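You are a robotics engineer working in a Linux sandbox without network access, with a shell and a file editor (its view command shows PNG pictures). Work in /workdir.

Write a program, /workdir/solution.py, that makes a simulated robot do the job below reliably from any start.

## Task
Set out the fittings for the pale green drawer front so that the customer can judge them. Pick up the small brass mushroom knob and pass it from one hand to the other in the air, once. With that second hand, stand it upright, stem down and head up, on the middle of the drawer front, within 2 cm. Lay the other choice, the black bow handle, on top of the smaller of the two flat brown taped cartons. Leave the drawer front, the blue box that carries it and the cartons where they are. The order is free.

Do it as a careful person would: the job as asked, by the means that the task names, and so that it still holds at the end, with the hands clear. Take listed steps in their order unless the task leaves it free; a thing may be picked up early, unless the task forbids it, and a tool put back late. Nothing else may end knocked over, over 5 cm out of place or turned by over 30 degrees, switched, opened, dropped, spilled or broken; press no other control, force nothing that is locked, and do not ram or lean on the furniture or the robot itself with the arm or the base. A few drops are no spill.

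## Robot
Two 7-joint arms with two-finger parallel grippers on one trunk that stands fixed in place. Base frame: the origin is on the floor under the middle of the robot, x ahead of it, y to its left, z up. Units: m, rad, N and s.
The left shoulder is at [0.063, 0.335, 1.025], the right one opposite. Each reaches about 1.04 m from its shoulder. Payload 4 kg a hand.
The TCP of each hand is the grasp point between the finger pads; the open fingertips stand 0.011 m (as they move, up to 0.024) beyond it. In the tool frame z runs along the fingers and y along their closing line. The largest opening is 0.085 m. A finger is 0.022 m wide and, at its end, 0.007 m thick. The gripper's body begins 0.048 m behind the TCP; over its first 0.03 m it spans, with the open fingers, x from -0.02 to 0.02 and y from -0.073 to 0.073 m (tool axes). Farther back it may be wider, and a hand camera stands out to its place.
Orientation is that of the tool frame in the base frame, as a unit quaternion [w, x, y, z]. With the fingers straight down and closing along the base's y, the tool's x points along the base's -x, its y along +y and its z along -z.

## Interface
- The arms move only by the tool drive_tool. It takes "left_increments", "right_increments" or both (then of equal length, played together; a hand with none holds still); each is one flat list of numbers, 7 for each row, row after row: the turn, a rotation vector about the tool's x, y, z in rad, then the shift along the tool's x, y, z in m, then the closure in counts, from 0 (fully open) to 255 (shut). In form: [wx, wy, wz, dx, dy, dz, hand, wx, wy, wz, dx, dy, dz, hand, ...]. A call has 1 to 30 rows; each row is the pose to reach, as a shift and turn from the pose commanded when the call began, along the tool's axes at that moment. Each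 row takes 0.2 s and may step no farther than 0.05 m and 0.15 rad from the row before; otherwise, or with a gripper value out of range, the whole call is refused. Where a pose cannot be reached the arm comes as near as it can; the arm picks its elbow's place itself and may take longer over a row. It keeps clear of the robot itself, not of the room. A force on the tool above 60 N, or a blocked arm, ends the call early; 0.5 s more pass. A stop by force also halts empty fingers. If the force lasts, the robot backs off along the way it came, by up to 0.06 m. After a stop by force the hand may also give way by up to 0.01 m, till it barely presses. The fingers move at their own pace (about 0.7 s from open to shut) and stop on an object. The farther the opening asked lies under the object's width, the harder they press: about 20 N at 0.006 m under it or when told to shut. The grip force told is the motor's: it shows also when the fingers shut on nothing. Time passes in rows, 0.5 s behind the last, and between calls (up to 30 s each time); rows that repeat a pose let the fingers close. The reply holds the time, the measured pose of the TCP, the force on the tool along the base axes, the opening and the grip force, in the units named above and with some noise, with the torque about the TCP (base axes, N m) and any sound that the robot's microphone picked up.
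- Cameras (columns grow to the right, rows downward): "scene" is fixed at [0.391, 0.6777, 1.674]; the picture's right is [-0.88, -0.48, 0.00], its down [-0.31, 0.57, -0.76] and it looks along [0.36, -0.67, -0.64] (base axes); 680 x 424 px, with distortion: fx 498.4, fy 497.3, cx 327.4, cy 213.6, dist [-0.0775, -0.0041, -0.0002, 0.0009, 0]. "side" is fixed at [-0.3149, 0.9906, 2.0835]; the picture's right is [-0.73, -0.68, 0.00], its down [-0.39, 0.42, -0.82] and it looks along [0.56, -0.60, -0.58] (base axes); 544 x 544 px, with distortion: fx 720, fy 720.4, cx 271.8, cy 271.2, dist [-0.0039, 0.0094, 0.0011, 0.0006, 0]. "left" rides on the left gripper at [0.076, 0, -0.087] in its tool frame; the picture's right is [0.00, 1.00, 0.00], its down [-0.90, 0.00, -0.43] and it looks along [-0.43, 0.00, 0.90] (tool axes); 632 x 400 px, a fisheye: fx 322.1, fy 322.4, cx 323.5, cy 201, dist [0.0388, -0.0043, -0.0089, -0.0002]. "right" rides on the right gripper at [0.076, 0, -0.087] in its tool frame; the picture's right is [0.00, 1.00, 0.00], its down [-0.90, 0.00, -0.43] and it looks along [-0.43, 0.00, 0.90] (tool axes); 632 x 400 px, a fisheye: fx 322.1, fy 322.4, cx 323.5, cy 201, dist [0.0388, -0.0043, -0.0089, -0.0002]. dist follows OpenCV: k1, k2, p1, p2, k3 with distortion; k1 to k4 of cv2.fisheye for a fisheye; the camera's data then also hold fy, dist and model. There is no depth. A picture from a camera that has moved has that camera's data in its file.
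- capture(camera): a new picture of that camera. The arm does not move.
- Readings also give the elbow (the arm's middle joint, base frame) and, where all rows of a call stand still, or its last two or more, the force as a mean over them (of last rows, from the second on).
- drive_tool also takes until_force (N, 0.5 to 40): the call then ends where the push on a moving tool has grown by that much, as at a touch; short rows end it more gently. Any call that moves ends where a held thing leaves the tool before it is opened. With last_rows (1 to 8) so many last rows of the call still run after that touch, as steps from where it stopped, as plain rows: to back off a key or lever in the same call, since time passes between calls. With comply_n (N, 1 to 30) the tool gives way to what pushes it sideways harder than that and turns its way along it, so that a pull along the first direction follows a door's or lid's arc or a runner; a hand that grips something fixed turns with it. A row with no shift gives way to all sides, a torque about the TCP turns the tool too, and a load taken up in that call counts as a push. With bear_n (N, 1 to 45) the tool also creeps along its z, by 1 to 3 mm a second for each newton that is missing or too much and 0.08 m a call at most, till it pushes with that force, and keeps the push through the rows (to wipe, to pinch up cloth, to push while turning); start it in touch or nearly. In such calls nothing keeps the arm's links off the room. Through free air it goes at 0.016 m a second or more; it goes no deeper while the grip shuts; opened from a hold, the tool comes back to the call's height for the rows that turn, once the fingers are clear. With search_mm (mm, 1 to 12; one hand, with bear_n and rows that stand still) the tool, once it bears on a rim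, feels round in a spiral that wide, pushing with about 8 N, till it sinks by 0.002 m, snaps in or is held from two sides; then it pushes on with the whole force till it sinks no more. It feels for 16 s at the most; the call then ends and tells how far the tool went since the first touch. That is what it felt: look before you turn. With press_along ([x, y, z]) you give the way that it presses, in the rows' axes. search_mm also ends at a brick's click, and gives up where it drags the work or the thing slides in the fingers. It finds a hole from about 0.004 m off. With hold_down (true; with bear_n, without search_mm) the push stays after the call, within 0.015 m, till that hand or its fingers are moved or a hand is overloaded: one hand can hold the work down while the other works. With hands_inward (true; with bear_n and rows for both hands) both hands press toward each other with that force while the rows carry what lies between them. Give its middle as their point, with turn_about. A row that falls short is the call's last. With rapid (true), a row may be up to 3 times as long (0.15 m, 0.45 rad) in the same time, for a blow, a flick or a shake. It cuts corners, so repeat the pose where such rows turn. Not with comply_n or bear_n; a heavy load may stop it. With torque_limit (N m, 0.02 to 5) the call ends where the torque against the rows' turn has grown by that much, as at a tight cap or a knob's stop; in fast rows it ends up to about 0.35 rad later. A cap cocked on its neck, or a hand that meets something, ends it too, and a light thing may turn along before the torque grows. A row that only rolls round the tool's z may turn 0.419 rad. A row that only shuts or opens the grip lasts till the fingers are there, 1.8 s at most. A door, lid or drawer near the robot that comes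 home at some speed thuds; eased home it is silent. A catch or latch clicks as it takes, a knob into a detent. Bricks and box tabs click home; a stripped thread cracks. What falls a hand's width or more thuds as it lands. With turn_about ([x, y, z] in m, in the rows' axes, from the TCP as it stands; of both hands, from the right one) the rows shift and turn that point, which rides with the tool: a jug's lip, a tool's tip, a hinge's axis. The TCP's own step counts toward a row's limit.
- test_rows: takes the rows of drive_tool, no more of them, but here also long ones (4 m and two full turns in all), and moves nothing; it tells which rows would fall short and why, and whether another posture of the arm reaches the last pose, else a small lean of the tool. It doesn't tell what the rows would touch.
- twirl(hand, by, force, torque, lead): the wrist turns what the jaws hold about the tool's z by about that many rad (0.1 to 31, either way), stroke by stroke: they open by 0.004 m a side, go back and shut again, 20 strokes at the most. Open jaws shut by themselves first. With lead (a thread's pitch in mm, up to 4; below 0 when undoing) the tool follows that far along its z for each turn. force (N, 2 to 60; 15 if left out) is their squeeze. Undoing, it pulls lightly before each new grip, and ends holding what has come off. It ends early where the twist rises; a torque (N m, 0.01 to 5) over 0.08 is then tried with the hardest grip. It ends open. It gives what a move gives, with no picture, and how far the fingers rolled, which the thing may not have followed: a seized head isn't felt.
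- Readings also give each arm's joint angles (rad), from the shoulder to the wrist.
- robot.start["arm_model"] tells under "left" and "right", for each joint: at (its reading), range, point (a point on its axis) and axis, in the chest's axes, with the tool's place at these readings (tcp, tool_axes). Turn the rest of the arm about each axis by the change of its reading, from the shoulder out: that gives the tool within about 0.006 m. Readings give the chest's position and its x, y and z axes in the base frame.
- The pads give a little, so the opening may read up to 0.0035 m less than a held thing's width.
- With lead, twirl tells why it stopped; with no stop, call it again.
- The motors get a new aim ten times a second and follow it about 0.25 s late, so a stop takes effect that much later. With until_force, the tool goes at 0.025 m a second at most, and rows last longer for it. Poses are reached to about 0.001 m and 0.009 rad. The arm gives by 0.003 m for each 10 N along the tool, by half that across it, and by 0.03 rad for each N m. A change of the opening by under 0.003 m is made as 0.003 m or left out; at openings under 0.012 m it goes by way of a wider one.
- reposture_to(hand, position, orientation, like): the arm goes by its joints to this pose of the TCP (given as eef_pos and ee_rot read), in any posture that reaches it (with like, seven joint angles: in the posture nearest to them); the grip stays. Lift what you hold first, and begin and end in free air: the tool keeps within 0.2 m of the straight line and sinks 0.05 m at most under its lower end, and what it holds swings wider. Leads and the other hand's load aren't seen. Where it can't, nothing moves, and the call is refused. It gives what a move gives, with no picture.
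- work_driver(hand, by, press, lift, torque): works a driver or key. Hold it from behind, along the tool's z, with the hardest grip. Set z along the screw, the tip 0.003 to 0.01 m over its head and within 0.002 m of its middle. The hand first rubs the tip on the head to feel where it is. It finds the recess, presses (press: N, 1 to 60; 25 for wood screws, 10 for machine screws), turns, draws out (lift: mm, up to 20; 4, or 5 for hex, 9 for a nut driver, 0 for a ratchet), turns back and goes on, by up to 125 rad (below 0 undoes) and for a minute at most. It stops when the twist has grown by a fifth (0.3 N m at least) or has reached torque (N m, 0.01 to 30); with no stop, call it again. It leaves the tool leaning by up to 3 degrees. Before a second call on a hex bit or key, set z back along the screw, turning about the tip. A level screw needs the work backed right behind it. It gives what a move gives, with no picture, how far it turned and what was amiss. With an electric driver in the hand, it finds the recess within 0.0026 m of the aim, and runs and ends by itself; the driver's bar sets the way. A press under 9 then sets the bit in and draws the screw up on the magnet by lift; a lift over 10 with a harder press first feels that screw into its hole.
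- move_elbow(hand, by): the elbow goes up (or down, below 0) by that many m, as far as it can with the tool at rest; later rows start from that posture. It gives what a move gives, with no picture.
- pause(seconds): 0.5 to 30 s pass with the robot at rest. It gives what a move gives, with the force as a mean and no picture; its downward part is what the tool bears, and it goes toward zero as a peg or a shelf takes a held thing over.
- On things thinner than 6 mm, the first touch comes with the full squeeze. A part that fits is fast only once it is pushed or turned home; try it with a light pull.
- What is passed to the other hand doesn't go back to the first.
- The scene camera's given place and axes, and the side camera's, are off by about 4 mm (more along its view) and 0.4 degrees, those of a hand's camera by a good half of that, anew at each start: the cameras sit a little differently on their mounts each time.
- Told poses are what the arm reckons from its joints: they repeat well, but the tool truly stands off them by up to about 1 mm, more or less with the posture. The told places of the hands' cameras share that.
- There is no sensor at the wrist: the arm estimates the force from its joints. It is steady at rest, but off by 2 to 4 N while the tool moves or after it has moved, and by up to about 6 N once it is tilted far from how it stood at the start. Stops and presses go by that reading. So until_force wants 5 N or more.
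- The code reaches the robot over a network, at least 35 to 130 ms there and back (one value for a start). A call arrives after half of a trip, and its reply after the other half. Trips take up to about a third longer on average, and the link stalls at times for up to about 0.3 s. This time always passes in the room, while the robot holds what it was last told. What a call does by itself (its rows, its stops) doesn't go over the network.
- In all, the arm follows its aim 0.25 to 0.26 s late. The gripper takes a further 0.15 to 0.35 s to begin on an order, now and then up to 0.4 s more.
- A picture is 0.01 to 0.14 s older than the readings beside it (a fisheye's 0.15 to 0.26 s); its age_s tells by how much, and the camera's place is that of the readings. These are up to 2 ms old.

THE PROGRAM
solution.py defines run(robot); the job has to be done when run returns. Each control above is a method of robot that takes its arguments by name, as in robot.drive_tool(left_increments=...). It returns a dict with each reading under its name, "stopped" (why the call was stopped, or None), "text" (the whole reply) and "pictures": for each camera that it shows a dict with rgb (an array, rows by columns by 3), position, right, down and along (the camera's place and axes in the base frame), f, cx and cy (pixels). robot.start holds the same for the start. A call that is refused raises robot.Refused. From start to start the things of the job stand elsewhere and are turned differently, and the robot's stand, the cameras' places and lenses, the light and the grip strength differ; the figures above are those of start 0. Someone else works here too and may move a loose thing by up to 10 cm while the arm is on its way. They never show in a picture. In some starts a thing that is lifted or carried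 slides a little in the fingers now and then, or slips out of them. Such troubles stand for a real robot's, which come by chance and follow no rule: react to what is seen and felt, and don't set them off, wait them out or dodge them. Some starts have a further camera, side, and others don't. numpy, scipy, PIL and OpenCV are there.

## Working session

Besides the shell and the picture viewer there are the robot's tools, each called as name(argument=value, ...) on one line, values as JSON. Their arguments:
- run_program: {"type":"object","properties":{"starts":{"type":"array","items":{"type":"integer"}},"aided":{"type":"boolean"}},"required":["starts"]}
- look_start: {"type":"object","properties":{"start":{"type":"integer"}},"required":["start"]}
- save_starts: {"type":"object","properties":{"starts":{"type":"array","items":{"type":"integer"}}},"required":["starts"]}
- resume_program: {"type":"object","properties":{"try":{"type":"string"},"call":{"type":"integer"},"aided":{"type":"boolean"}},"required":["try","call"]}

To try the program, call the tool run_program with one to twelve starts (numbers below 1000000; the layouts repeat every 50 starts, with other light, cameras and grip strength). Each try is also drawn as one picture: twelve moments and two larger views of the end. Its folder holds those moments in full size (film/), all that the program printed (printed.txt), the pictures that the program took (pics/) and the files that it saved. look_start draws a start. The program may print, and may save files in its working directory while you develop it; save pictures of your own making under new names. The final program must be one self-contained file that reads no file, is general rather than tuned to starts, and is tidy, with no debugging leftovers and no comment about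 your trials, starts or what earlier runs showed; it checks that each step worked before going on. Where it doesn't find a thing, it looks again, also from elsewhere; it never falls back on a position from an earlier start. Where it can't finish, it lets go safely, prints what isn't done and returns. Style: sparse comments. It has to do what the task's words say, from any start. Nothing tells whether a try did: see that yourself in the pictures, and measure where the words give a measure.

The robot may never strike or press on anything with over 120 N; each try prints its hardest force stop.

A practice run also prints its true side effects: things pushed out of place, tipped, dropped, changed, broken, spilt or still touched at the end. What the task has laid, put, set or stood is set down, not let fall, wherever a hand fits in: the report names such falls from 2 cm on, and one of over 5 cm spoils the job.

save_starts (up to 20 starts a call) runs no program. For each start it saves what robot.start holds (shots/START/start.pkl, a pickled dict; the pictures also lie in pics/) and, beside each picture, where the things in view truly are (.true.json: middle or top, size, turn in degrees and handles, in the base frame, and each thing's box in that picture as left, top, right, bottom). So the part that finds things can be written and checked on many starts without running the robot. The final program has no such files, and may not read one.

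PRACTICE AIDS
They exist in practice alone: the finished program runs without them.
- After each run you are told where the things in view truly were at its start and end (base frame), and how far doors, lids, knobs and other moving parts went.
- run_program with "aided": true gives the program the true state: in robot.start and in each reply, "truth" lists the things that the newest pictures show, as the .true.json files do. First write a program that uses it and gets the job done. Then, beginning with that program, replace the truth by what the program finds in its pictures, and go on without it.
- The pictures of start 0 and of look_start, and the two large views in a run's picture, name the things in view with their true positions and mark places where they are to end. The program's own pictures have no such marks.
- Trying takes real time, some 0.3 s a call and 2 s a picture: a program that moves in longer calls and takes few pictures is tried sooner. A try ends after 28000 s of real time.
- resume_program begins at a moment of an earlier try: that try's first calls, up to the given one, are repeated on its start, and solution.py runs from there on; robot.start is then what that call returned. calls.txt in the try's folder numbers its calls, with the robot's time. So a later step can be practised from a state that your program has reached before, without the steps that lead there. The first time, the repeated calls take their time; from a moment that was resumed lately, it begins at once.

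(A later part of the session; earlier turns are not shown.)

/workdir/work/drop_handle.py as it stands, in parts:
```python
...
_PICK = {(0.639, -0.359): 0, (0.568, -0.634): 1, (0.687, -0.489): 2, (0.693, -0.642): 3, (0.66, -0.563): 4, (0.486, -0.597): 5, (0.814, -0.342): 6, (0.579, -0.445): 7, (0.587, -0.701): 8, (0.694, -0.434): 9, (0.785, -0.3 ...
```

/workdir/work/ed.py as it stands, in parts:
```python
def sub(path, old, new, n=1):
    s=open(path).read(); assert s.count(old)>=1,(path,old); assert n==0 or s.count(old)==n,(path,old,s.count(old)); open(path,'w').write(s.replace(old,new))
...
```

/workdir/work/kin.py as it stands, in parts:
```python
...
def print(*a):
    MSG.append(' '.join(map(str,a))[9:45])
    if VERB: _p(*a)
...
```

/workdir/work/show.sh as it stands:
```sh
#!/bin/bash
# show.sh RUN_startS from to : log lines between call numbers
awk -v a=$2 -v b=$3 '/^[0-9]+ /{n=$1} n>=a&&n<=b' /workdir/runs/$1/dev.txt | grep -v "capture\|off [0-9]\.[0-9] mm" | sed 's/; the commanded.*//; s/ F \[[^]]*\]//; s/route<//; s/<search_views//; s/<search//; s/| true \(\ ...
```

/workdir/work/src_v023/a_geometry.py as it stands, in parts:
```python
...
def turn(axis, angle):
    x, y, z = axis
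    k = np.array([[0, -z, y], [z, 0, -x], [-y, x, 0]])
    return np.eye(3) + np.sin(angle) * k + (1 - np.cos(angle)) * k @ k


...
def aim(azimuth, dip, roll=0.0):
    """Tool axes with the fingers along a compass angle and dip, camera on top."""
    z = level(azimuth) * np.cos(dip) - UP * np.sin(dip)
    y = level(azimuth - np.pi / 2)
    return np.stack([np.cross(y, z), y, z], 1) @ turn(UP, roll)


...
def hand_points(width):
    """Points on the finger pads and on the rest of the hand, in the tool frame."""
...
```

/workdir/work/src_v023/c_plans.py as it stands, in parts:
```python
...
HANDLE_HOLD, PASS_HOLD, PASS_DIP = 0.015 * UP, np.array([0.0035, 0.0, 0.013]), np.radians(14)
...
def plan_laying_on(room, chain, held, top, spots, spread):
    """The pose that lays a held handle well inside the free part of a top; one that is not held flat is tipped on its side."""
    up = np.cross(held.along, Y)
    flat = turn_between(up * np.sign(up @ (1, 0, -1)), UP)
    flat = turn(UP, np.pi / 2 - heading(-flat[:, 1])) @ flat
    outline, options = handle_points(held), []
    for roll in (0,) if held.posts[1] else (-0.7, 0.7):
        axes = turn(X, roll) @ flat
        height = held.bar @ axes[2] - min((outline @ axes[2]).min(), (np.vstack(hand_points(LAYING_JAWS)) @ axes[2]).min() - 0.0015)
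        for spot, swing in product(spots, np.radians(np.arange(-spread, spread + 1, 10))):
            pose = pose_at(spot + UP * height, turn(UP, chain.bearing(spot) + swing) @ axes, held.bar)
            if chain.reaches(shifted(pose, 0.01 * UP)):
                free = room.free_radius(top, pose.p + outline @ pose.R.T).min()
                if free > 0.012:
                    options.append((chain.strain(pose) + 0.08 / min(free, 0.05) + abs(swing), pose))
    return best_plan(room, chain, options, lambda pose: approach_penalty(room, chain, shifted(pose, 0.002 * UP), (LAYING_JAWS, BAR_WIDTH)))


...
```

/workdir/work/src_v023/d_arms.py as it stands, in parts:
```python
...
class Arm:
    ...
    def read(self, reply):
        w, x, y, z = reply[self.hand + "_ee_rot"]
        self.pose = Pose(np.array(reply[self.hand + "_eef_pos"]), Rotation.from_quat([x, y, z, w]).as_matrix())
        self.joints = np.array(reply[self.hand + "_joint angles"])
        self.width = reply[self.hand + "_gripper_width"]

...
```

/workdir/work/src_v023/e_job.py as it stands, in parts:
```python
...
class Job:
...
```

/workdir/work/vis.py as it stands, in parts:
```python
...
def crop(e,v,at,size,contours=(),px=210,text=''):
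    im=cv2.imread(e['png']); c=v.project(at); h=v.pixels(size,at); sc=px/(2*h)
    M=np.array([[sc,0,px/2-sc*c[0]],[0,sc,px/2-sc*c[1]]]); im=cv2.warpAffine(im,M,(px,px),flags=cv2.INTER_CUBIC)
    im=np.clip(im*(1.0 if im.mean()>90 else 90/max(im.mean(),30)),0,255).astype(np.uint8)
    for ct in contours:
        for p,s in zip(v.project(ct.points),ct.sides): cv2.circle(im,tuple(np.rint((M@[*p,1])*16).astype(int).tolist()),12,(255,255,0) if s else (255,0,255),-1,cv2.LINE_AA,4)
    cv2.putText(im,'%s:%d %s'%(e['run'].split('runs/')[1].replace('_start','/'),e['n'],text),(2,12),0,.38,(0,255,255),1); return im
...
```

View /workdir/runs/023_start12/film.png

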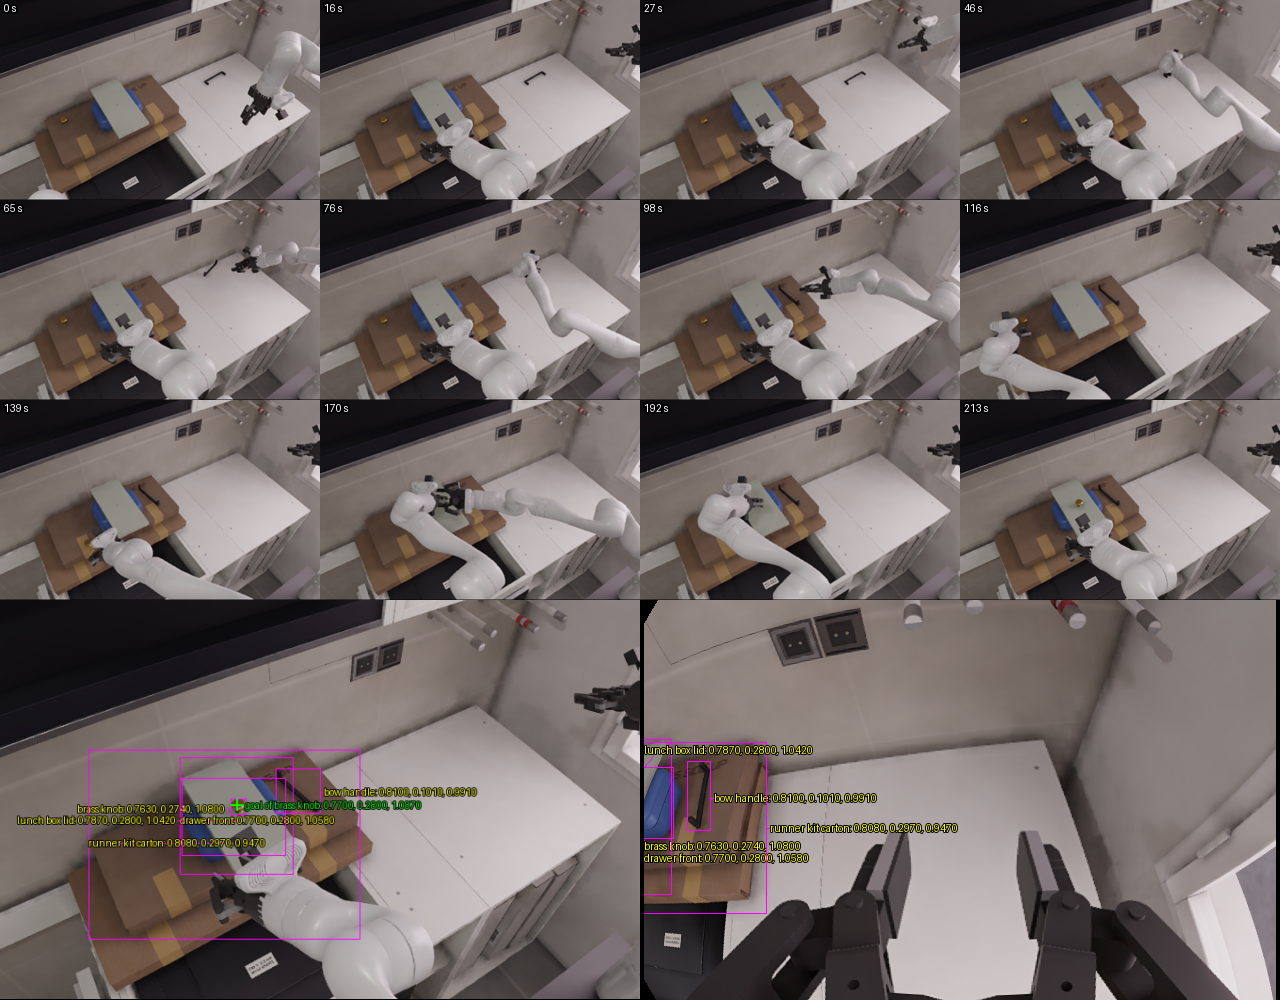

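```bash
cd /workdir; work/show.sh 023_start24 38 75 220; grep -h "pz 1.0\|pz -1.0" runs/019*/dev.txt runs/020*/dev.txt runs/021*/dev.txt -l
```

```text
38 t84 R rest<go 13 [0.47, -0.397, 1.305] q [0.3, -0.4, 0.2, 1.8, 0.4, 0.8, -0.3] w30.0   cpu 2.1
39 t86 L go<look_at 6 [0.617, 0.417, 1.224] q [-0.0, 0.1, 0.1, 1.4, -0.0, 0.9, 0.0] w85.1   
40 t89 L go<look_at 13 [0.835, 0.108, 1.126] q [0.4, 0.8, 0.1, 0.7, 0.2, 1.0, -0.4] w85.1   
   measured [0.3  0.14] kept err [ 1.6 -0.7]
   spot_knob  at [0.971 0.114 0.988] tilt 0 az 0 | err [1.1 0.8 0. ] T[0.97, 0.113, 0.988] tilt 0 yaw -69.0 [[0.94, 1.0]]
42 t94 L jaws<pick<pick_knob 1 [0.835, 0.109, 1.126] q [0.4, 0.8, 0.1, 0.7, 0.2, 1.0, -0.4] w37.4   cpu 3.5
43 t97 L go<pick 9 [0.916, 0.157, 1.049] q [-0.1, 1.0, -0.5, 0.7, -0.2, 0.7, 0.4] w37.4   
   spot_knob guess at [0.971 0.112 0.988] tilt 0 az 0 | err [ 1.2 -0.6  0. ] T[0.97, 0.113, 0.988] tilt 0 yaw -69.0 [[1.01, 1.0]]
45 t99 L line<pick<pick_knob 6 [0.943, 0.137, 1.029] q [-0.1, 1.1, -0.5, 0.5, -0.2, 0.7, 0.4] w37.4   
   spot_knob guess at [0.97  0.113 0.988] tilt 0 az 0 | err [ 0.2 -0.4  0. ] T[0.97, 0.113, 0.988] tilt 0 yaw -69.0 [[1.0, 1.0]]
47 t102 L touch<reach<pick<pick_knob 9 [0.961, 0.124, 1.014] q [0.0, 1.2, -0.5, 0.4, -0.2, 0.8, 0.3] w37.7   
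!! Setback: the fingers met something on the way to the knob
48 t105 L go<look_at 9 [0.871, 0.208, 1.096] q [-0.2, 1.0, -0.6, 0.5, -0.1, 1.1, 0.8] w37.4   
   measured [0.3  0.14] moved [-9.2 -7.8] yaw 0.4 err [ 0.3 -1.6]
   spot_knob  at [0.971 0.112 0.988] tilt 0 az 0 | err [ 1.2 -0.8  0. ] T[0.97, 0.113, 0.988] tilt 0 yaw -69.0 [[1.01, 1.0]]
50 t110 L go<pick 5 [0.916, 0.155, 1.044] q [-0.1, 1.0, -0.5, 0.7, -0.2, 0.7, 0.4] w37.4   cpu 3.9
   spot_knob guess at [0.971 0.112 0.988] tilt 0 az 0 | err [ 0.7 -0.6  0. ] T[0.97, 0.113, 0.988] tilt 0 yaw -69.0 [[1.02, 1.0]]
52 t112 L line<pick<pick_knob 5 [0.941, 0.134, 1.021] q [-0.1, 1.1, -0.5, 0.6, -0.2, 0.7, 0.4] w37.4   
   spot_knob guess at [0.971 0.113 0.988] tilt 0 az 0 | err [ 0.5 -0.4  0. ] T[0.97, 0.113, 0.988] tilt 0 yaw -69.0 [[0.99, 1.0]]
54 t115 L touch<reach<pick<pick_knob 9 [0.961, 0.122, 1.007] q [-0.0, 1.2, -0.5, 0.4, -0.2, 0.8, 0.4] w37.4   
55 t116 L touch<reach<pick<pick_knob 2 [0.96, 0.119, 1.006] q [0.0, 1.2, -0.5, 0.4, -0.2, 0.8, 0.4] w37.7   
   spot_knob guess at [0.97  0.113 0.988] tilt 0 az 0 | err [ 0.2 -0.2  0. ] T[0.97, 0.113, 0.988] tilt 0 yaw -69.0 [[1.03, 0.95]]
57 t118 L jaws<grip<pick<pick_knob 1 [0.96, 0.119, 1.006] q [0.0, 1.2, -0.5, 0.4, -0.2, 0.8, 0.3] w30.0   
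58 t119 L grip<pick<pick_knob 2 [0.96, 0.119, 1.006] q [0.0, 1.2, -0.5, 0.4, -0.2, 0.8, 0.3] w30.0   
   spot_held_knob guess at [0.97  0.112 0.988] tilt 0 az -174 hold [ 0.2 -0.3 14.8] a37 ay0.31 | err [-0.1 -0.3  0.4] T[0.97, 0.112, 0.988] tilt 2 yaw -69.0 [[0.94, 0.79], [0.96, 0.84]]
60 t122 L line<carry<set_down 6 [0.97, 0.121, 1.006] q [0.1, 1.3, -0.4, 0.1, -0.1, 1.0, 0.3] w29.6   
61 t128 L go<carry 25 [0.688, 0.179, 0.968] q [-0.7, 0.8, -1.0, 1.8, -0.3, 0.1, 0.8] w29.6   
   spot_held_knob guess at [0.698 0.171 0.951] tilt 0 az 4 hold [ 0.4 -0.3 15. ] a37 ay0.31 | err [ 0.6 -0.2 -0.2] T[0.697, 0.171, 0.951] tilt 2 yaw -75.0 [[0.98, 0.78], [0.99, 0.8]]
63 t131 L touch<lower<set_down 10 [0.688, 0.179, 0.951] q [-0.7, 0.9, -1.0, 1.8, -0.3, 0.1, 0.8] w29.6 STOP stopped in row 10 (left hand): force
65 t133 L jaws<lower<set_down 1 [0.688, 0.179, 0.951] q [-0.7, 0.9, -1.0, 1.8, -0.3, 0.1, 0.8] w44.4   
66 t136 L withdraw<lower<set_down 11 [0.647, 0.218, 0.995] q [-0.8, 0.8, -1.1, 1.9, -0.3, 0.2, 0.8] w44.4   
67 t138 L go<look_at 5 [0.581, 0.201, 1.053] q [0.1, 0.2, -0.2, 1.9, 0.1, 0.5, -0.0] w44.4   
   measured [0.3  0.14] kept err [2.3 1.4]
   spot_knob  at [0.698 0.171 0.933] tilt 0 az 0 | err [ 1.1 -1.3  0. ] T[0.697, 0.172, 0.933] tilt 0 yaw -75.0 [[1.01, 1.0]]
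69 t143 L go<pick 7 [0.698, 0.171, 1.023] q [0.2, 1.0, -0.1, 0.3, 0.1, 1.8, -0.2] w44.4   cpu 1.9
   spot_knob guess at [0.698 0.172 0.933] tilt 0 az 0 | err [ 0.9 -0.2  0. ] T[0.697, 0.172, 0.933] tilt 0 yaw -75.0 [[1.07, 1.0]]
71 t145 L line<pick<pick_knob 6 [0.698, 0.172, 0.983] q [0.2, 1.0, -0.1, 0.5, 0.1, 1.7, -0.2] w44.4   
   spot_knob guess at [0.698 0.171 0.933] tilt 0 az 0 | err [ 0.8 -0.6  0. ] T[0.697, 0.172, 0.933] tilt 0 yaw -75.0 [[0.99, 0.78]]
73 t148 L touch<reach<pick<pick_knob 9 [0.698, 0.172, 0.953] q [0.2, 1.0, -0.1, 0.6, 0.1, 1.6, -0.2] w44.4   
   spot_knob guess at [0.698 0.171 0.933] tilt 0 az 0 | err [ 0.7 -0.6  0. ] T[0.697, 0.172, 0.933] tilt 0 yaw -75.0 [[1.14, 0.45]]
75 t149 L jaws<grip<pick<pick_knob 1 [0.698, 0.172, 0.953] q [0.2, 1.0, -0.1, 0.6, 0.1, 1.6, -0.2] w31.4   
runs/019_start10/dev.txt
runs/019_start15/dev.txt
runs/019_start17/dev.txt
runs/019_start25/dev.txt
runs/019_start41/dev.txt
runs/019_start7/dev.txt
runs/019_start8/dev.txt
runs/020_start10/dev.txt
runs/020_start15/dev.txt
runs/020_start25/dev.txt
runs/021_start45/dev.txt
```

```bash
cd /workdir; for d in runs/019* runs/020* runs/021* runs/023*; do if grep -q "spot_handle.*pz -\?1.0" $d/dev.txt; then echo $d $(grep "spot_handle.* at \|touch<lower" $d/dev.txt | sed 's/.*touch<lower.*/LOWER/; s/.*at \[[^]]* \([0-9.]*\) *\] .*pz \([-0-9.]*\) .*/\2@\1/' | uniq | tr '\n' ' '); fi; done
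```

```text
runs/019_start10 0.0@0.876 -1.0@0.936 0.2@0.907 -1.0@0.936 0.2@0.908 LOWER
runs/019_start15 0.0@0.876 1.0@0.886
runs/019_start17 0.0@0.876 1.0@0.886 1.0@0.885 1.0@0.886
runs/019_start25 0.0@0.876 0.6@0.888 1.0@0.784 -0.5@0.705 0.0@0.774 1.0@0.784 0.8@0.905 1.0@0.784 0.0@0.774 1.0@0.784 0.8@0.908 0.4@0.722 0.0@0.774 -0.4@0.722 0.6@0.907 1.0@0.784 0.0@0.774 0.8@ 0.5@ 1.0@0.784 0.7@ 0.7@0.783 1.0@0.784 0.6@1.019 1.0@0.784 -0.8@0.715 0.5@0.909 0.7@0.979 -0.9@0.702 -0.5@0.926
runs/019_start41 0.0@0.876 -1.0@0.936 0.8@0.847 0.7@0.945 0.3@0.806 0.5@0.933 0.7@0.923 -1.0@0.936 -0.6@0.879 -1.0@0.936 0.8@0.896 1.0@0.784 0.8@0.987 0.4@0.804 -1.0@0.936 0.7@0.887 0.8@0.899 -0.8@0.977 0.8@0.894 1.0@0.784 0.4@0.803 -0.8@0.877 0.6@ -0.3@0.924 -1.0@0.936 0.9@0.988 -0.8@
runs/019_start7 0.0@0.876 1.0@0.886 LOWER 1.0@0.991
runs/019_start8 0.0@0.876 1.0@0.886 LOWER 1.0@0.991
runs/020_start10 0.0@0.876 -0.5@0.969 -1.0@0.936 0.8@0.884 -1.0@0.936 -1.0@0.991 0.6@0.751 -1.0@0.936 0.8@0.909 0.4@0.933 0.8@0.982 -1.0@0.936 0.6@0.887 -1.0@0.936 -0.6@0.766 -0.7@1.049
runs/020_start15 0.0@0.876 -1.0@0.936 0.5@1.025 -1.0@0.936 0.9@0.888 0.3@0.806 -1.0@0.936 0.9@0.895 0.3@0.824 -1.0@0.936 0.9@0.913 0.9@0.893 -1.0@0.936 0.3@0.819 -1.0@0.936 0.7@1.007 0.3@0.823 -1.0@0.936 0.3@0.818
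runs/020_start25 0.0@0.876 -1.0@0.886 LOWER 0.0@0.981
runs/021_start45 -1.0@0.886 0.0@0.876 LOWER 0.0@0.981 LOWER 0.0@0.981
runs/023_start0 1.0@0.886 0.0@0.876 LOWER 0.0@0.981 LOWER 0.0@0.981
runs/023_start12 0.0@0.876 1.0@0.886 LOWER 1.0@0.991 LOWER 1.0@0.991
```

```bash
cd /workdir; cat work/drop_handle.py; cat work/ed.py; sed -n 1,200p work/devlog.py
```

```text
# DEV: drops the handle once at an awkward place, then only the handle is dealt with
_DROPS = [(-0.02, -0.285, 0), (-0.03, -0.275, 35), (-0.11, -0.22, 0), (-0.15, -0.25, 10), (-0.05, -0.30, -30), (-0.09, -0.27, 20),
          (-0.04, -0.29, -15), (0.0, -0.265, 45), (-0.19, -0.27, 0), (-0.06, -0.31, 50), (-0.08, -0.15, 25), (0.01, -0.30, 20)]
_carry = Job.carry
def _lay_once(self, arm, pose, **k):
    if getattr(self, "dropped", False) or pose.p[2] < .97: return _carry(self, arm, pose, **k)
    room = self.room; n = _PICK[min(_PICK, key=lambda k: np.hypot(k[0] - self.first[0], k[1] - self.first[1]))]
    u, v, swing = _DROPS[n]
    R = turn(UP, np.radians(swing)) @ pose.R
    _carry(self, arm, pose_at(room.front.at(u, v, 1.012), R, self.held.bar))
    self.dropped = True; print("DROP", n, _DROPS[n])
    arm.jaws(0.042); self.robot.pause(seconds=1.0)
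    raise Setback("dropped on purpose")
Job.carry = _lay_once
_note = Job.note
def _n(self, name, thing):
    if name == "handle" and not hasattr(self, "first"): self.first = thing[0]
    _note(self, name, thing)
Job.note = _n
Job.knob_step = lambda self: True
_PICK = {(0.639, -0.359): 0, (0.568, -0.634): 1, (0.687, -0.489): 2, (0.693, -0.642): 3, (0.66, -0.563): 4, (0.486, -0.597): 5, (0.814, -0.342): 6, (0.579, -0.445): 7, (0.587, -0.701): 8, (0.694, -0.434): 9, (0.785, -0.344): 10, (0.782, -0.515): 11}
def sub(path, old, new, n=1):
    s=open(path).read(); assert s.count(old)>=1,(path,old); assert n==0 or s.count(old)==n,(path,old,s.count(old)); open(path,'w').write(s.replace(old,new))
def between(path, a, b, new):
    s=open(path).read(); i=s.index(a); j=s.index(b,i+1) if b else len(s); open(path,'w').write(s[:i]+new+s[j:])
G,V,P,A,J=('/workdir/src/%s.py'%n for n in ('a_geometry','b_vision','c_plans','d_arms','e_job'))


# DEV: logging
import pickle as _pickle, time as _time, traceback as _tb, sys as _sys
_KEEP = ("_eef_pos", "_ee_rot", "_gripper_width", "joint angles")
_JOB = []
class _Spy:
    def __init__(s, robot):
        s.r = robot; s.start = robot.start; s.Refused = robot.Refused; s.state = dict(robot.start); s.log = []; s.n = 0; s.t = _time.process_time()
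        _pickle.dump({k: v for k, v in robot.start.items() if k != "pictures"}, open("start.pkl", "wb"))
        _SPY.append(s); s.truth = {t["name"]: t for t in robot.start.get("truth") or []}
    def __getattr__(s, name):
        def call(**kw):
            cpu = _time.process_time() - s.t
            try: r = getattr(s.r, name)(**kw)
            finally: s.t = _time.process_time()
            s.n += 1; s.state.update({k: v for k, v in r.items() if k != "pictures"})
            who = "<".join(f.name for f in _tb.extract_stack()[::-1][1:8] if f.name not in ("drive", "follow", "persist", "run", "_run", "<genexpr>", "<listcomp>", "views", "<module>", "take", "travel", "wrapped_", "knob_step", "handle_step", "_run_code", "_run_module_code", "run_path"))
            if name == "capture":
                s.truth = {t["name"]: t for t in r.get("truth") or []}
                keep = {k: v for k, v in s.state.items() if k.endswith(_KEEP)}
                s.log.append(dict(keep, n=s.n, camera=kw["camera"], who=who, truth=r.get("truth"), held=_JOB and _JOB[0].held and [np.array(x) for x in _JOB[0].held]))
                _pickle.dump(s.log, open("log.pkl", "wb"))
                _log(s.n, "capture", kw["camera"], who, "cpu %.1f" % cpu if cpu > 1.5 else "")
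            elif name != "pause":
                h = kw.get("hand") or ("left" if "left_increments" in kw else "right")
                rows = len(kw.get(h + "_increments", [])) // 7
                odd = [k for k in r if "reach" in k or "sound" in k or "heard" in k]
                _log(s.n, "t%.0f" % r["clock"], h[0].upper(), who, rows, np.round(r[h + "_eef_pos"], 3).tolist(), "q", np.round(r[h + "_joint angles"], 1).tolist(), "w%.1f" % (1e3 * r[h + "_gripper_width"]), "F", r[h + "_ft_force"], "STOP " + r["stopped"][:80] if r["stopped"] else "", [(k, r[k]) for k in odd] or "", "cpu %.1f" % cpu if cpu > 1.5 else "")
            return r
        return call
_SPY = []
_LOGF = open("dev.txt", "w", buffering=1)
def _log(*a): _print(*a, file=_LOGF)
_print = print
def print(*a): _log("!!", *a)
_LAST = []
_best_fit = best_fit
def best_fit(*a):
    r = _best_fit(*a); _LAST.append(r[1:]); return r
def _wrap(name):
    f = globals()[name]
    def wrapped_(view, *a, **k):
        _LAST.clear(); r = f(view, *a, **k); view.last = np.round(_LAST, 2).tolist(); T = _SPY[0].truth; msg = ""
        t = T.get("bow handle" if "handle" in name else "brass knob")
        if name == "measured":
            t = T.get({.3: "drawer front", .262: "runner kit carton"}.get(round(a[0].size[0], 3)))
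            _log("   measured", a[0].size, "kept" if r is a[0] else "moved %s yaw %.1f" % (np.round(1e3 * (r.top - a[0].top)[:2], 1), np.degrees(r.yaw)), "err %s" % np.round(1e3 * (r.top - t["centre"])[:2], 1) if t else ""); return r
        if r is not None:
            w = knob_in_room(r, view.pose) if "held" in name else r
            c = w.bar + .0115 * w.posts if "handle" in name else w.head - .009 * w.axis
            msg = "at %s " % np.round(c, 3) + ("yaw %.0f slope %.0f pz %.1f" % (np.degrees(heading(w.along)), np.degrees(np.arcsin(w.along[2])), w.posts[2]) if "handle" in name else "tilt %.0f az %.0f" % (np.degrees(np.arccos(np.clip(w.axis[2], -1, 1))), np.degrees(heading(w.axis))))
            if "held" in name: msg += " hold %s a%.0f ay%.2f" % (np.round(1e3 * r.head, 1), np.degrees(hold_angle(r.axis)), r.axis[1])
            if t: msg += " | err %s" % np.round(1e3 * (c - t["centre"]), 1)
        _log("  ", name, "guess" if len(a) > 1 else "", msg or "None", "| true %s tilt %s yaw %s" % (t["centre"], t["tilt"], t["yaw"]) if t else "", view.last)
        return r
    globals()[name] = wrapped_
for _n in ("spot_knob", "spot_handle", "spot_held_knob", "measured"): _wrap(_n)
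SPOTTERS.update(knob=spot_knob, handle=spot_handle)
_drive = Arm.drive
def drive(self, poses, **o):
    r = _drive(self, poses, **o); d, a = apart(self.goal, self.pose)
    if d > .0015 or a > .012: _log("   off %.1f mm %.3f rad" % (1e3 * d, a))
    return r
Arm.drive = drive
_init = Job.__init__
def _i(self, robot): _init(self, robot); _JOB.append(self)
Job.__init__ = _i
_search = Router.search
def search(self, *a):
    t = _time.process_time(); r = _search(self, *a)
    if r is None: _log("   NO ROUTE", self.arm.hand, self.margin, "spacing %.3f" % self.goal_spacing, "t%.1f" % (_time.process_time() - t))
    return r
Router.search = search
_run = run
def run(robot):
    try: _run(_Spy(robot))
    finally: _LOGF.flush(); _print([l.strip()[3:60] for l in open("dev.txt") if l.startswith("!!")][-12:])
```

```bash
cd /workdir; cat src/b_vision.py
```

```text
# Seeing

Contour = namedtuple("Contour", "points steps sides")
SLOPE_FLOOR = {"green": 0.02, "yellow": 0.04, "brown": 0.02, "black": 0.08}
OUTLINE_DEPTH = 0.002
SCATTER = np.vstack([np.zeros(6), np.random.default_rng(0).uniform(-1, 1, (255, 6))])


class View:
    """A picture with its camera; that of a hand also knows where the hand is."""

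    def __init__(self, picture, arm=None, mount=None):
        self.eye = np.array(picture["position"], float)
        self.axes = np.stack([picture[name] for name in ("right", "down", "along")], 1)
        self.focal, self.centre = np.array([picture["f"], picture["fy"]]), np.array([picture["cx"], picture["cy"]])
        self.dist, self.fisheye = picture["dist"], picture["model"] == "fisheye"
        self.log = cv2.GaussianBlur(np.log(picture["rgb"].astype(np.float32) + 6), (0, 0), 0.7)
        self.open = np.ones(self.log.shape[:2], np.float32)
        if arm is not None:
            self.pose = pose = arm.pose
            self.eye, self.axes = pose.p + pose.R @ mount.p, pose.R @ mount.R
            for part in finger_parts(arm.width):
                corners = np.rint(self.project(pose.p + part @ pose.R.T)).astype(np.int32)
                cv2.fillConvexPoly(self.open, cv2.convexHull(corners), 0)
        self.open = cv2.erode(self.open, np.ones((5, 5)), borderValue=0)
        red, green, blue = cv2.split(self.log)
        self.tones = {"green": green - np.maximum(red, blue), "yellow": green - blue, "brown": red - green,
                      "black": -red - np.maximum(red - blue, 0)}
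        self.edge_maps = {}

    def project(self, points):
        x, y, z = np.moveaxis((points - self.eye) @ self.axes, -1, 0)
        k = self.dist
        if self.fisheye:
            r = np.hypot(x, y) + 1e-9
            t = np.minimum(np.arctan2(r, z), 1.4)
            scale = t * np.polyval([k[3], k[2], k[1], k[0], 1], t * t) / r
            return np.stack([x * scale, y * scale], -1) * self.focal + self.centre
        z = np.maximum(z, np.hypot(x, y) / 1.3 + 1e-9)
        x, y = x / z, y / z
        r2 = x * x + y * y
        scale = np.polyval([k[4], k[1], k[0], 1], r2) + 2 * (k[2] * y + k[3] * x)
        return np.stack([x * scale + k[3] * r2, y * scale + k[2] * r2], -1) * self.focal + self.centre

    def sample(self, image, points):
        """An image's values at rows of points in the room; zero outside it."""
        return cv2.remap(image, self.project(points).astype(np.float32), None, cv2.INTER_LINEAR)

    def pixels(self, length, at):
        return length * self.focal[0] / np.linalg.norm(at - self.eye)

    def sees(self, points, solids=()):
        seen = self.sample(self.open, np.atleast_2d(points)[None] if points.ndim < 3 else points) > 0.5
        for solid in solids:
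            seen &= ~solid.hides(self.eye, points)
        return seen.reshape(points.shape[:-1])

    def sharp_edges(self, tone):
        """For each pixel its edge's direction as a doubled angle, and the slope of a tone."""
        gx, gy = (cv2.Sobel(self.log, -1, *order) / 8 for order in ((1, 0), (0, 1)))
        turned = np.dstack([(gx * gx - gy * gy).mean(2), (2 * gx * gy).mean(2)])
        strength = np.linalg.norm(turned, axis=2, keepdims=True) ** 0.5
        slope = np.dstack([cv2.Sobel(self.tones[tone], -1, *order) / 8 for order in ((1, 0), (0, 1))])
        slope /= np.linalg.norm(slope, axis=2, keepdims=True) + SLOPE_FLOOR[tone]
        return np.dstack([turned / (strength * (strength + 0.04) + 1e-9), slope]) * self.open[..., None]

    def edges(self, tone, blur=0):
        blur = np.sqrt(2) ** round(2 * np.log2(blur)) if blur > 0.5 else 0
        if (tone, blur) not in self.edge_maps:
            self.edge_maps[tone, blur] = cv2.GaussianBlur(self.edges(tone), (0, 0), blur) if blur else self.sharp_edges(tone)
        return self.edge_maps[tone, blur]

    def support(self, edges, contour, copies):
        """How well each point of moved copies of a contour lies on an edge; and its length in pixels."""
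        along = self.project(contour.points + contour.steps / 2) - self.project(contour.points - contour.steps / 2)
        lengths = np.linalg.norm(along, axis=-1) + 1e-9
        x, y = along[:, 1] / lengths, -along[:, 0] / lengths
        wanted = np.stack([x * x - y * y, 2 * x * y, x * contour.sides, y * contour.sides], -1)
        return (self.sample(edges, copies) * wanted).sum(-1), lengths


def outline_sides(points, steps, outward, eye):
    return np.sign((np.cross(steps, outward) * (points - eye)).sum(-1))


def joined(contours):
    return Contour(*map(np.concatenate, zip(*contours)))


def box_contour(frame, half, eye, spacing):
    """The edges of a box that face an eye."""
    eye_in_box, edges = frame.R.T @ (eye - frame.p), []
    for a, b, c in ((0, 1, 2), (1, 2, 0), (2, 0, 1)):
        n = max(1, round(2 * half[a] / spacing))
        for signs in product((-1, 1), repeat=2):
            outward = np.zeros(3)
            outward[[b, c]] = signs
            facing = (eye_in_box * outward > half).sum()
            if facing:
                steps = np.tile(frame.R[:, a] * 2 * half[a] / n, (n, 1))
                points = frame.p + frame.R @ (outward * half) + steps * (np.arange(n) - (n - 1) / 2)[:, None]
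                edges.append((points, steps, outline_sides(points, steps, frame.R @ outward, eye) * (facing == 1)))
    return joined(edges)


def knob_contour(frame, eye, n=36):
    """The knob's circles and flanks that an eye sees."""
    eye = frame.R.T @ (eye - frame.p)
    rings = ring_points(KNOB_OUTLINE, n).reshape(-1, n, 3)
    flanks, around = np.diff(rings, axis=0), np.cross(UP, ring_points([(2 * np.pi / n, 0)], n))
    normals = unit(np.cross(flanks, around))
    facing = ((eye - rings[:-1]) * normals).sum(-1) > 0
    parts = []
    for k in range(1, len(rings) - 1):
        before, after = facing[k - 1], facing[k]
        seen = before | after if normals[k - 1, 0] @ flanks[k, 0] < 0 else before & after
        parts.append((rings[k][seen], around[seen] * KNOB_OUTLINE[k, 0], (normals[k - 1] + normals[k])[seen], (before != after)[seen]))
        turns = after & ~(np.roll(after, 1) & np.roll(after, -1))
        for share in (0.17, 0.5, 0.83):
            parts.append(((rings[k] + share * flanks[k])[turns], flanks[k][turns] / 3, normals[k][turns], turns[turns]))
    points, steps, outward, is_outline = joined_rows(parts)
    seen = np.ones(len(points), bool)
    for radius, height in KNOB_OUTLINE[[2, 5]]:
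        share = (height - points[:, 2]) / (eye[2] - points[:, 2] + 1e-9)
        within = np.linalg.norm((points + share[:, None] * (eye - points))[:, :2], axis=1) < radius - 0.0002
        seen &= ~(within & (share > 1e-6))
        is_outline &= ~within
    sides = outline_sides(points, steps, outward, eye) * is_outline
    return Contour(frame.p + points[seen] @ frame.R.T, steps[seen] @ frame.R.T, sides[seen])


def joined_rows(parts):
    return map(np.concatenate, zip(*parts))


def settle(views, shape, tone, frame, moves, rounds=7):
    """Moves a shape by ever smaller steps till its contour lies on the edges in the pictures.

    Each row of moves is a shift and a turn in which, and by about which, the frame may be off.
    """
    for scale in 0.6 ** np.arange(rounds):
        steps = scale * SCATTER[:, :len(moves)] @ moves
        turns, scores = Rotation.from_rotvec(steps[:, 3:]).as_matrix(), 0
        for view in views:
            contour = shape(frame, view.eye)
            copies = frame.p + steps[:, None, :3] + (contour.points - frame.p) @ turns.transpose(0, 2, 1)
            blur = view.pixels(0.2 * scale * np.linalg.norm(moves[:, :3], axis=1).max(), frame.p)
            support, lengths = view.support(view.edges(tone, blur), contour, copies)
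            scores = scores + support @ lengths
        best = steps[np.argsort(scores)[-3:]].mean(0)
        frame = Pose(frame.p + best[:3], Rotation.from_rotvec(best[3:]).as_matrix() @ frame.R)
    return frame


def level_moves(shift, spin=0.0):
    return np.array([(shift, 0, 0, 0, 0, 0), (0, shift, 0, 0, 0, 0), (0, 0, 0, 0, 0, spin)])[:3 if spin else 2]


def merit(views, shape, tone, frame, solids=()):
    """The mean support of the part of a contour that is in sight, and that part's share and length in pixels."""
    parts = []
    for view in views:
        contour = shape(frame, view.eye)
        support, lengths = view.support(view.edges(tone), contour, contour.points[None])
        parts.append((support[0], lengths, lengths * view.sees(contour.points, solids)))
    support, lengths, seen = joined_rows(parts)
    return support @ seen / (seen.sum() + 1e-9), seen.sum() / lengths.sum(), seen.sum()


def bar_kernel(size, angle, pitch, offset=0.0):
    """A filter that averages over a turned rectangle, which may be offset sideways."""
    n = int(np.hypot(size[0] / 2, size[1] / 2 + abs(offset)) / pitch) + 1
    u, v = np.mgrid[-n:n + 1, -n:n + 1] * pitch
    inside = (np.clip((size[0] / 2 - abs(u * np.cos(angle) + v * np.sin(angle))) / pitch + 0.5, 0, 1)
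              * np.clip((size[1] / 2 - abs(v * np.cos(angle) - u * np.sin(angle) - offset)) / pitch + 0.5, 0, 1))
    return np.float32(inside / inside.sum())


def peaks(image, least, apart):
    """The cells that top all others near them, the highest first."""
    cells = np.argwhere((image > least) & (image == cv2.dilate(image, np.ones((2 * apart + 1,) * 2))))
    return sorted(map(tuple, cells), key=lambda cell: -image[cell])


def slab_contour(slab, spacing=0.008):
    half = np.r_[slab.size, slab.height] / 2
    return lambda frame, eye: box_contour(Pose(frame.p - half[2] * UP, frame.R), half, eye, spacing)


def fit_slab(view, slab, tone, solids=(), span=0.015):
    """A level box fitted near where it is thought to be, and the evidence for it."""
    shape = slab_contour(slab)
    frame = settle([view], shape, tone, Pose(slab.top, slab.R), level_moves(span, 2 * span / slab.size.max()))
    support, share, length = merit([view], shape, tone, frame, solids)
    return Slab(frame.p, heading(frame.R[:, 0]), slab.size, slab.height), support, share, length


def spot_front(view, pitch=0.005):
    """The greenest rectangle of the drawer front's size, at its height."""
    points = Slab((0.6, 0, FRONT_TOP), 0, (1.4, 2.2), 0).grid(pitch)
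    green = np.clip(view.tones["green"] - np.median(view.tones["green"]), -0.1, 0.1)
    green, (length, width) = view.sample(green * view.open, points), FRONT_SIZE
    angles, fits = np.radians(np.arange(-90, 90, 6)), []
    for angle in angles:
        inside, around = (cv2.filter2D(green, -1, bar_kernel((length + rim, width + rim), angle, pitch)) for rim in (0, 0.05))
        fits.append(inside - around + 0.2 * inside)
    k, *cell = np.unravel_index(np.argmax(fits), np.shape(fits))
    return Slab(points[tuple(cell)], angles[k], FRONT_SIZE, 0.018)


def find_front(views):
    """The drawer front as the view with the most evidence shows it, or None."""
    fits = [fit_slab(view, spot_front(view), "green") for view in views]
    fits = [(support * length, slab) for slab, support, share, length in fits if support > 0.6 and share > 0.4]
    if not fits:
        return None
    slab = max(fits, key=lambda fit: fit[0])[1]
    away = heading(slab.top)
    return Slab(slab.top, away + wrapped(slab.yaw - away, np.pi), slab.size, slab.height)


def measured(view, slab, tone, solids=()):
    """A box where a view shows it; unchanged if the view shows too little of it. Less will do for one under others."""
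    fitted, support, share, _ = fit_slab(view, slab, tone, solids)
    least_support, least_share = (0.4, 0.5) if solids else (0.6, 0.7)
    return fitted if support > least_support and share > least_share else slab


def handle_contour(frame, eye):
    """The handle's outline as an eye sees it; its ends count more than the plain bar."""
    eye, (length, width, height) = frame.R.T @ (eye - frame.p), np.array([BAR_LENGTH, BAR_WIDTH, BAR_HEIGHT]) - 0.0014
    boxes = [Slab((0, 0, height / 2), 0, (length, width), height, rounding=0.0003)]
    boxes += [Slab((end * (length / 2 - 0.005), (width + POST_LENGTH) / 2, height / 2), 0, (0.01, POST_LENGTH), height, rounding=0.0003)
              for end in (-1, 1)]
    points, steps, sides = joined(slab_contour(box, 0.004)(Pose(box.top, box.R), eye) for box in boxes)
    at_post = abs(points[:, 0]) > length / 2 - 0.0101
    at_seam = at_post & (abs(points[:, 1] - width / 2) < 1e-4)
    outline = (sides != 0) & ~at_seam & ~np.any([box.hides(eye, 2 * points - eye) for box in boxes], 0)
    steps = steps * np.where(at_post, 2.5, 1)[:, None]
    return Contour(frame.p + points[outline] @ frame.R.T, steps[outline] @ frame.R.T, sides[outline])


def dark_bars(view, room, pitch=0.003):
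    """Places and directions of thin dark bars on the tops, the clearest first."""
    angles, found = np.radians(np.arange(0, 180, 5)), []
    for top in room.tops():
        points = top.grid(pitch, 0.03) + UP * BAR_HEIGHT / 2
        seen = np.float32(view.sees(points, room.blocks()))
        if seen.sum() < 400:
            continue
        dark = view.sample(view.tones["black"], points)
        dark = np.minimum(cv2.morphologyEx(dark, cv2.MORPH_TOPHAT, np.ones((9, 9))), 0.7) * seen
        fits = np.array([cv2.filter2D(dark, -1, bar_kernel((BAR_LENGTH, 0.008), angle, pitch))
                         - np.maximum(*(cv2.filter2D(dark, -1, bar_kernel((0.1, 0.006), angle, pitch, side)) for side in (-0.016, 0.016)))
                         for angle in angles])
        found += [(fits[:, i, j].max(), points[i, j], top.yaw + angles[fits[:, i, j].argmax()]) for i, j in peaks(fits.max(0), 0.15, 10)]
    return [Pose(point, turn(UP, angle)) for _, point, angle in sorted(found, key=lambda f: -f[0])[:4]]


def level_handles(bar, eye):
    """Seeds for the ways in which the handle can rest on a top: flat, on its posts or on its back."""
    for roll in degrees(0, 90, 180, 270):
        R = bar.R @ turn(X, roll)
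        rise = -handle_points(Handle(np.zeros(3), R[:, 0], R[:, 1]))[:, 2].min() - BAR_HEIGHT / 2
        yield Pose(bar.p + (eye - bar.p) * rise / (eye - bar.p)[2], R), level_moves(0.012, 0.08)


def leaning_handles(bars, views):
    """Seeds for a handle at any slope: a bar of the first view, at the depth and slope that the views agree on."""
    eye, found = views[0].eye, []
    slides, depths, slopes = np.mgrid[-0.06:0.061:0.01, 0.6:1.41:0.02, -1.2:1.21:0.08].reshape(3, -1, 1)
    stations = np.linspace(-0.6, 0.6, 21)[:, None] * BAR_LENGTH
    weights = np.where(abs(stations[:, 0]) < BAR_LENGTH / 2, 1, -2)
    darks = [cv2.GaussianBlur(np.minimum(cv2.morphologyEx(view.tones["black"], cv2.MORPH_TOPHAT, np.ones((31, 31))), 0.7) * view.open,
                              (0, 0), 3) for view in views]
    for bar in bars:
        along, middles = bar.R[:, 0], eye + depths * (bar.p + slides * bar.R[:, 0] - eye)
        ways = along * np.cos(slopes) + unit(np.cross(along, np.cross(bar.p - eye, along))) * np.sin(slopes)
        lines = middles[:, None] + stations * ways[:, None]
        scores = sum(view.sample(dark, lines) @ weights for view, dark in zip(views, darks))
        found.append((scores.max(), Pose(middles[scores.argmax()], turn_between(X, ways[scores.argmax()]))))
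    for _, (middle, R) in sorted(found, key=lambda f: -f[0])[:2]:
        moves = np.diag([0.01, 0.006, 0.006, 0.5, 0.1, 0.1]) @ np.kron(np.eye(2), R.T)
        yield from ((Pose(middle, R @ turn(X, roll)), moves) for roll in np.radians(np.arange(0, 360, 45)))


def knob_seeds(view, room, pitch=0.0025):
    """Yellow spots on the tops that are no wider than the knob, the clearest first."""
    disc, found = cv2.getStructuringElement(cv2.MORPH_ELLIPSE, (17, 17)), []
    for top in room.tops():
        points = top.grid(pitch, 0.01) + 0.015 * UP
        spots = cv2.morphologyEx(view.sample(view.tones["yellow"], points), cv2.MORPH_TOPHAT, disc)
        spots = cv2.GaussianBlur(np.float32(spots * view.sees(points, room.blocks())), (0, 0), 0.007 / pitch)
        found += [(spots[cell], points[cell] - 0.015 * UP) for cell in peaks(spots, 0.07, 8)]
    return [point for _, point in sorted(found, key=lambda f: -f[0])[:4]]


def best_fit(views, shape, tone, seeds, solids=()):
    """Settles a shape from each (frame, moves) seed; the fit with the most evidence as (frame, support, share)."""
    def fitted(frame, moves, scale, rounds):
        frame = settle(views, shape, tone, frame, scale * moves, rounds)
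        support, share, length = merit(views, shape, tone, frame, solids)
        return (support - 0.35) * length, frame, moves, support, share

    rough = sorted((fitted(frame, moves, 1, 3) for frame, moves in seeds), key=lambda fit: -fit[0])
    fine = [fitted(frame, moves, 0.4, 6) for _, frame, moves, _, _ in rough[:4]]
    _, frame, _, support, share = max(fine, key=lambda fit: fit[0], default=(0, None, 0, 0, 0))
    return frame, support, share


def resting_knobs(ground):
    """Seeds for the ways in which the knob can rest on a point."""
    lying = [level(a) * np.cos(LYING_SLOPE) + UP * np.sin(LYING_SLOPE) for a in np.radians(np.arange(0, 360, 45))]
    return [(Pose(ground + UP * rest_height(axis) + 0.005 * axis * (1, 1, 0), turn_between(UP, axis)),
             level_moves(0.009, 0.5 * (abs(axis[2]) < 0.7))) for axis in (UP, -UP, *lying)]


def yellowness(view, knob):
    points = knob.head + 0.7 * (knob_points(knob) - knob.head)
    return np.percentile(view.sample(view.tones["yellow"] * view.open, points[None]), 80)


def spot_knob(view, room, guess=None):
    """The knob at rest, near a guess if there is one; None if it isn't seen."""
    if guess is None:
        seeds = [seed for ground in knob_seeds(view, room) for seed in resting_knobs(ground)]
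    else:
        seeds = [(knob_frame(guess), level_moves(0.008, 0.3 * is_lying(guess)))]
        if view.sees(knob_points(guess), room.blocks()).mean() > 0.8:
            seeds += resting_knobs(guess.head - UP * rest_height(guess.axis))
    frame, support, share = best_fit([view], knob_contour, "yellow", seeds, room.blocks())
    if share < (0.4 if guess is None else 0.25):
        return None
    knob = Knob(frame.p, frame.R[:, 2])
    return knob if support > (0.55 if yellowness(view, knob) > 0.45 else 0.72) else None


def spot_held_knob(view, room, guess):
    """The knob between the pads, in the tool frame; it may have slid and rolled there."""
    sight = unit(guess.head - CAMERA_AT)
    across = np.cross(Y, sight)
    moves = np.zeros((6, 6))
    moves[:3, :3] = np.array([0.003 * across, 0.004 * sight, 0.001 * Y]) @ view.pose.R.T
    moves[3:, 3:] = np.diag([0.08, 0.25, 0.08]) @ view.pose.R.T

    def fit(rolls, moves):
        knobs = [Knob(guess.head + slide * across, turn(Y, roll) @ guess.axis)
                 for slide in (-0.009, -0.0045, 0, 0.0045, 0.009) for roll in rolls]
        seeds = [(knob_frame(knob_in_room(knob, view.pose)), moves) for knob in knobs]
        return best_fit([view], knob_contour, "yellow", seeds, room.blocks())

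    slid, rolled = fit([0], moves[:3]), fit([-0.5, 0, 0.5], moves)
    frame, support, share = rolled if rolled[1] > slid[1] + 0.08 else slid
    if support < 0.6 or share < 0.3:
        return None
    head, axis = knob_in_tool(Knob(frame.p, frame.R[:, 2]), view.pose)
    # Depth shows only in the size of the outline, so a small change of it is not believed.
    depth = (head - guess.head) @ sight
    return Knob(head - sight * (depth if abs(depth - OUTLINE_DEPTH) < 0.002 else OUTLINE_DEPTH), axis)


def spot_handle(view, room, guess=None, second=None):
    """The handle, near a guess if there is one; None if it isn't seen. One that leans takes a second view."""
    def fit(seeds):
        return best_fit(views, handle_contour, "black", seeds, room.blocks())

    views = [view, second] if second else [view]
    if guess is not None:
        # From close by the ends may be out of sight, so only the place across the bar is measured.
        moves = np.array([np.r_[0.012 * level(heading(guess.along) + np.pi / 2), 0, 0, 0], np.r_[0, 0, 0, 0.08 * UP]])
        frame, support, share = fit([(handle_frame(guess), moves)])
        clear = support > 0.7 and share > 0.3
    else:
        bars = dark_bars(view, room)
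        frame, support, share = fit([seed for bar in bars for seed in level_handles(bar, view.eye)])
        if second and (leaning := fit(leaning_handles(bars, views)))[1] > support + 0.15:
            frame, support, share = leaning
        clear = support > 0.9 and share > 0.65 or support > 1.15 and share > 0.45
    if not clear:
        return None
    handle = Handle(frame.p, frame.R[:, 0], frame.R[:, 1])
    return handle if min(block.distance(handle_spine(handle)).min() for block in room.blocks()) > -0.004 else None


class Eyes:
    """Knows the cameras, and how far those of the hands sit off their told places."""

    # Edges of a pad, in mm from the middle of its tip, and whether the picture gets darker or lighter across them.
    PAD_EDGES = (((11, 7, -33.6), (11, 7, -11.1), -1), ((11, 1.75, -33.6), (11, 1.75, -4.1), 1),
                 ((11, 2.75, -35.6), (11, 6, -35.6), -1), ((11, 2.75, -1.1), (11, 5, -1.1), 0),
                 ((-8, 0, 1.4), (8, 0, 1.4), 0), ((-10.05, 0, -32.6), (-10.05, 0, -4.1), 0))

    def __init__(self, start, arms):
        self.fixed = [camera for camera in start["pictures"] if camera not in HANDS]
        self.mounts = {arm.hand: self.mount(View(start["pictures"][arm.hand]), arm.pose, arm.width) for arm in arms}

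    def mount(self, view, pose, width):
        """The camera's place in the tool frame that puts the pads where it sees them."""
        tip = np.array([0, width / 2, fingertip(width)])
        lines = np.array([(tip + np.linspace(a, b, 8) / 1000) * (1, side, 1) for side in (1, -1) for a, b, _ in self.PAD_EDGES])
        signs = np.repeat([side * sign for side in (1, -1) for _, _, sign in self.PAD_EDGES], 8)
        lines = pose.p + lines @ pose.R.T
        across = unit(np.gradient(view.project(lines), axis=1)).reshape(-1, 2)[:, ::-1] * (-1, 1)
        slope = np.dstack(np.gradient(view.log.mean(2))[::-1])
        error = np.zeros(3)
        for span, n in ((0.008, 23), (0.001, 7), (0.0003, 5)):
            shifts = error + np.array(list(product(np.linspace(-span, span, n), repeat=3)))
            g = (view.sample(slope, lines.reshape(-1, 3) - (shifts @ pose.R.T)[:, None]) * across).sum(-1)
            error = shifts[((np.sqrt(abs(g) + 0.01) - 0.1) * np.where(signs, signs * np.sign(g), 1)).sum(1).argmax()]
        return Pose(pose.R.T @ (view.eye - pose.p) + error, pose.R.T @ view.axes)

    def hand_view(self, picture, arm):
        return View(picture, arm, self.mounts[arm.hand])
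```

```bash
cd /workdir/work; cat > e45.py <<'E'
from ed import *
sub(P, '''    for roll in (0,) if held.posts[1] else (-0.7, 0.7):
''', '''    for roll in (0,) if held.posts[1] else (-0.7, 0.7) if held.posts @ flat[2] < 0 else (-1.0, 1.0):
''')
E
python3 e45.py; cat > h12.py <<'E'
_PICK[(0.817, -0.353)] = -1
_lay0 = Job.carry
def _lay1(self, arm, pose, **k):
    if np.hypot(self.first[0] - 0.817, self.first[1] + 0.353) < 0.008: self.dropped = True
    return _lay0(self, arm, pose, **k)
Job.carry = _lay1
E
cat drop_handle.py h12.py > /tmp/extra.py; cd ..; work/build.sh dev /tmp/extra.py
python3 - <<'E'
import sys; sys.path.insert(0,'/workdir')
import os; os.chdir('/tmp')
exec(open('/workdir/src/a_geometry.py').read()+open('/workdir/src/c_plans.py').read())
for dip in (30,45,60,90):
  for jaws in (0.03,0.02):
    out=[]
    for roll in (0.7,0.85,1.0,1.15):
        R=turn(X,roll)@aim(0,np.radians(dip))
        h=HANDLE_HOLD@R[2]-(np.vstack(hand_points(jaws))@R[2]).min()+0.0015
        out.append(round(h*1e3,1))
    print(dip,jaws,out)
E
```

```text
1931 solution.py
30 0.03 [np.float64(25.9), np.float64(30.7), np.float64(40.2), np.float64(48.8)]
30 0.02 [np.float64(22.9), np.float64(30.6), np.float64(39.7), np.float64(48.1)]
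45 0.03 [np.float64(25.8), np.float64(26.8), np.float64(29.9), np.float64(40.7)]
45 0.02 [np.float64(22.9), np.float64(23.3), np.float64(29.4), np.float64(40.3)]
60 0.03 [np.float64(25.0), np.float64(26.1), np.float64(27.3), np.float64(34.1)]
60 0.02 [np.float64(22.2), np.float64(22.7), np.float64(23.4), np.float64(33.8)]
90 0.03 [np.float64(21.6), np.float64(23.1), np.float64(25.5), np.float64(27.4)]
90 0.02 [np.float64(18.8), np.float64(19.8), np.float64(21.6), np.float64(26.5)]
```

```bash
cd /workdir/work; cat > e46.py <<'E'
from ed import *
sub(P, '''    for roll in (0,) if held.posts[1] else (-0.7, 0.7) if held.posts @ flat[2] < 0 else (-1.0, 1.0):
''', '''    for roll in (-0.7, 0.7) if held.posts @ flat[2] < -0.5 else (0,):
''')
sub(P, "one that is not held flat is tipped on its side", "one with its posts down is tipped on its side")
E
python3 e46.py; cd ..; python3 -c "
from PIL import Image
im=Image.open('runs/023_start24/film.png'); im.crop((0,600,640,1000)).save('/tmp/c24.png')"
```

```text
(no output)
```

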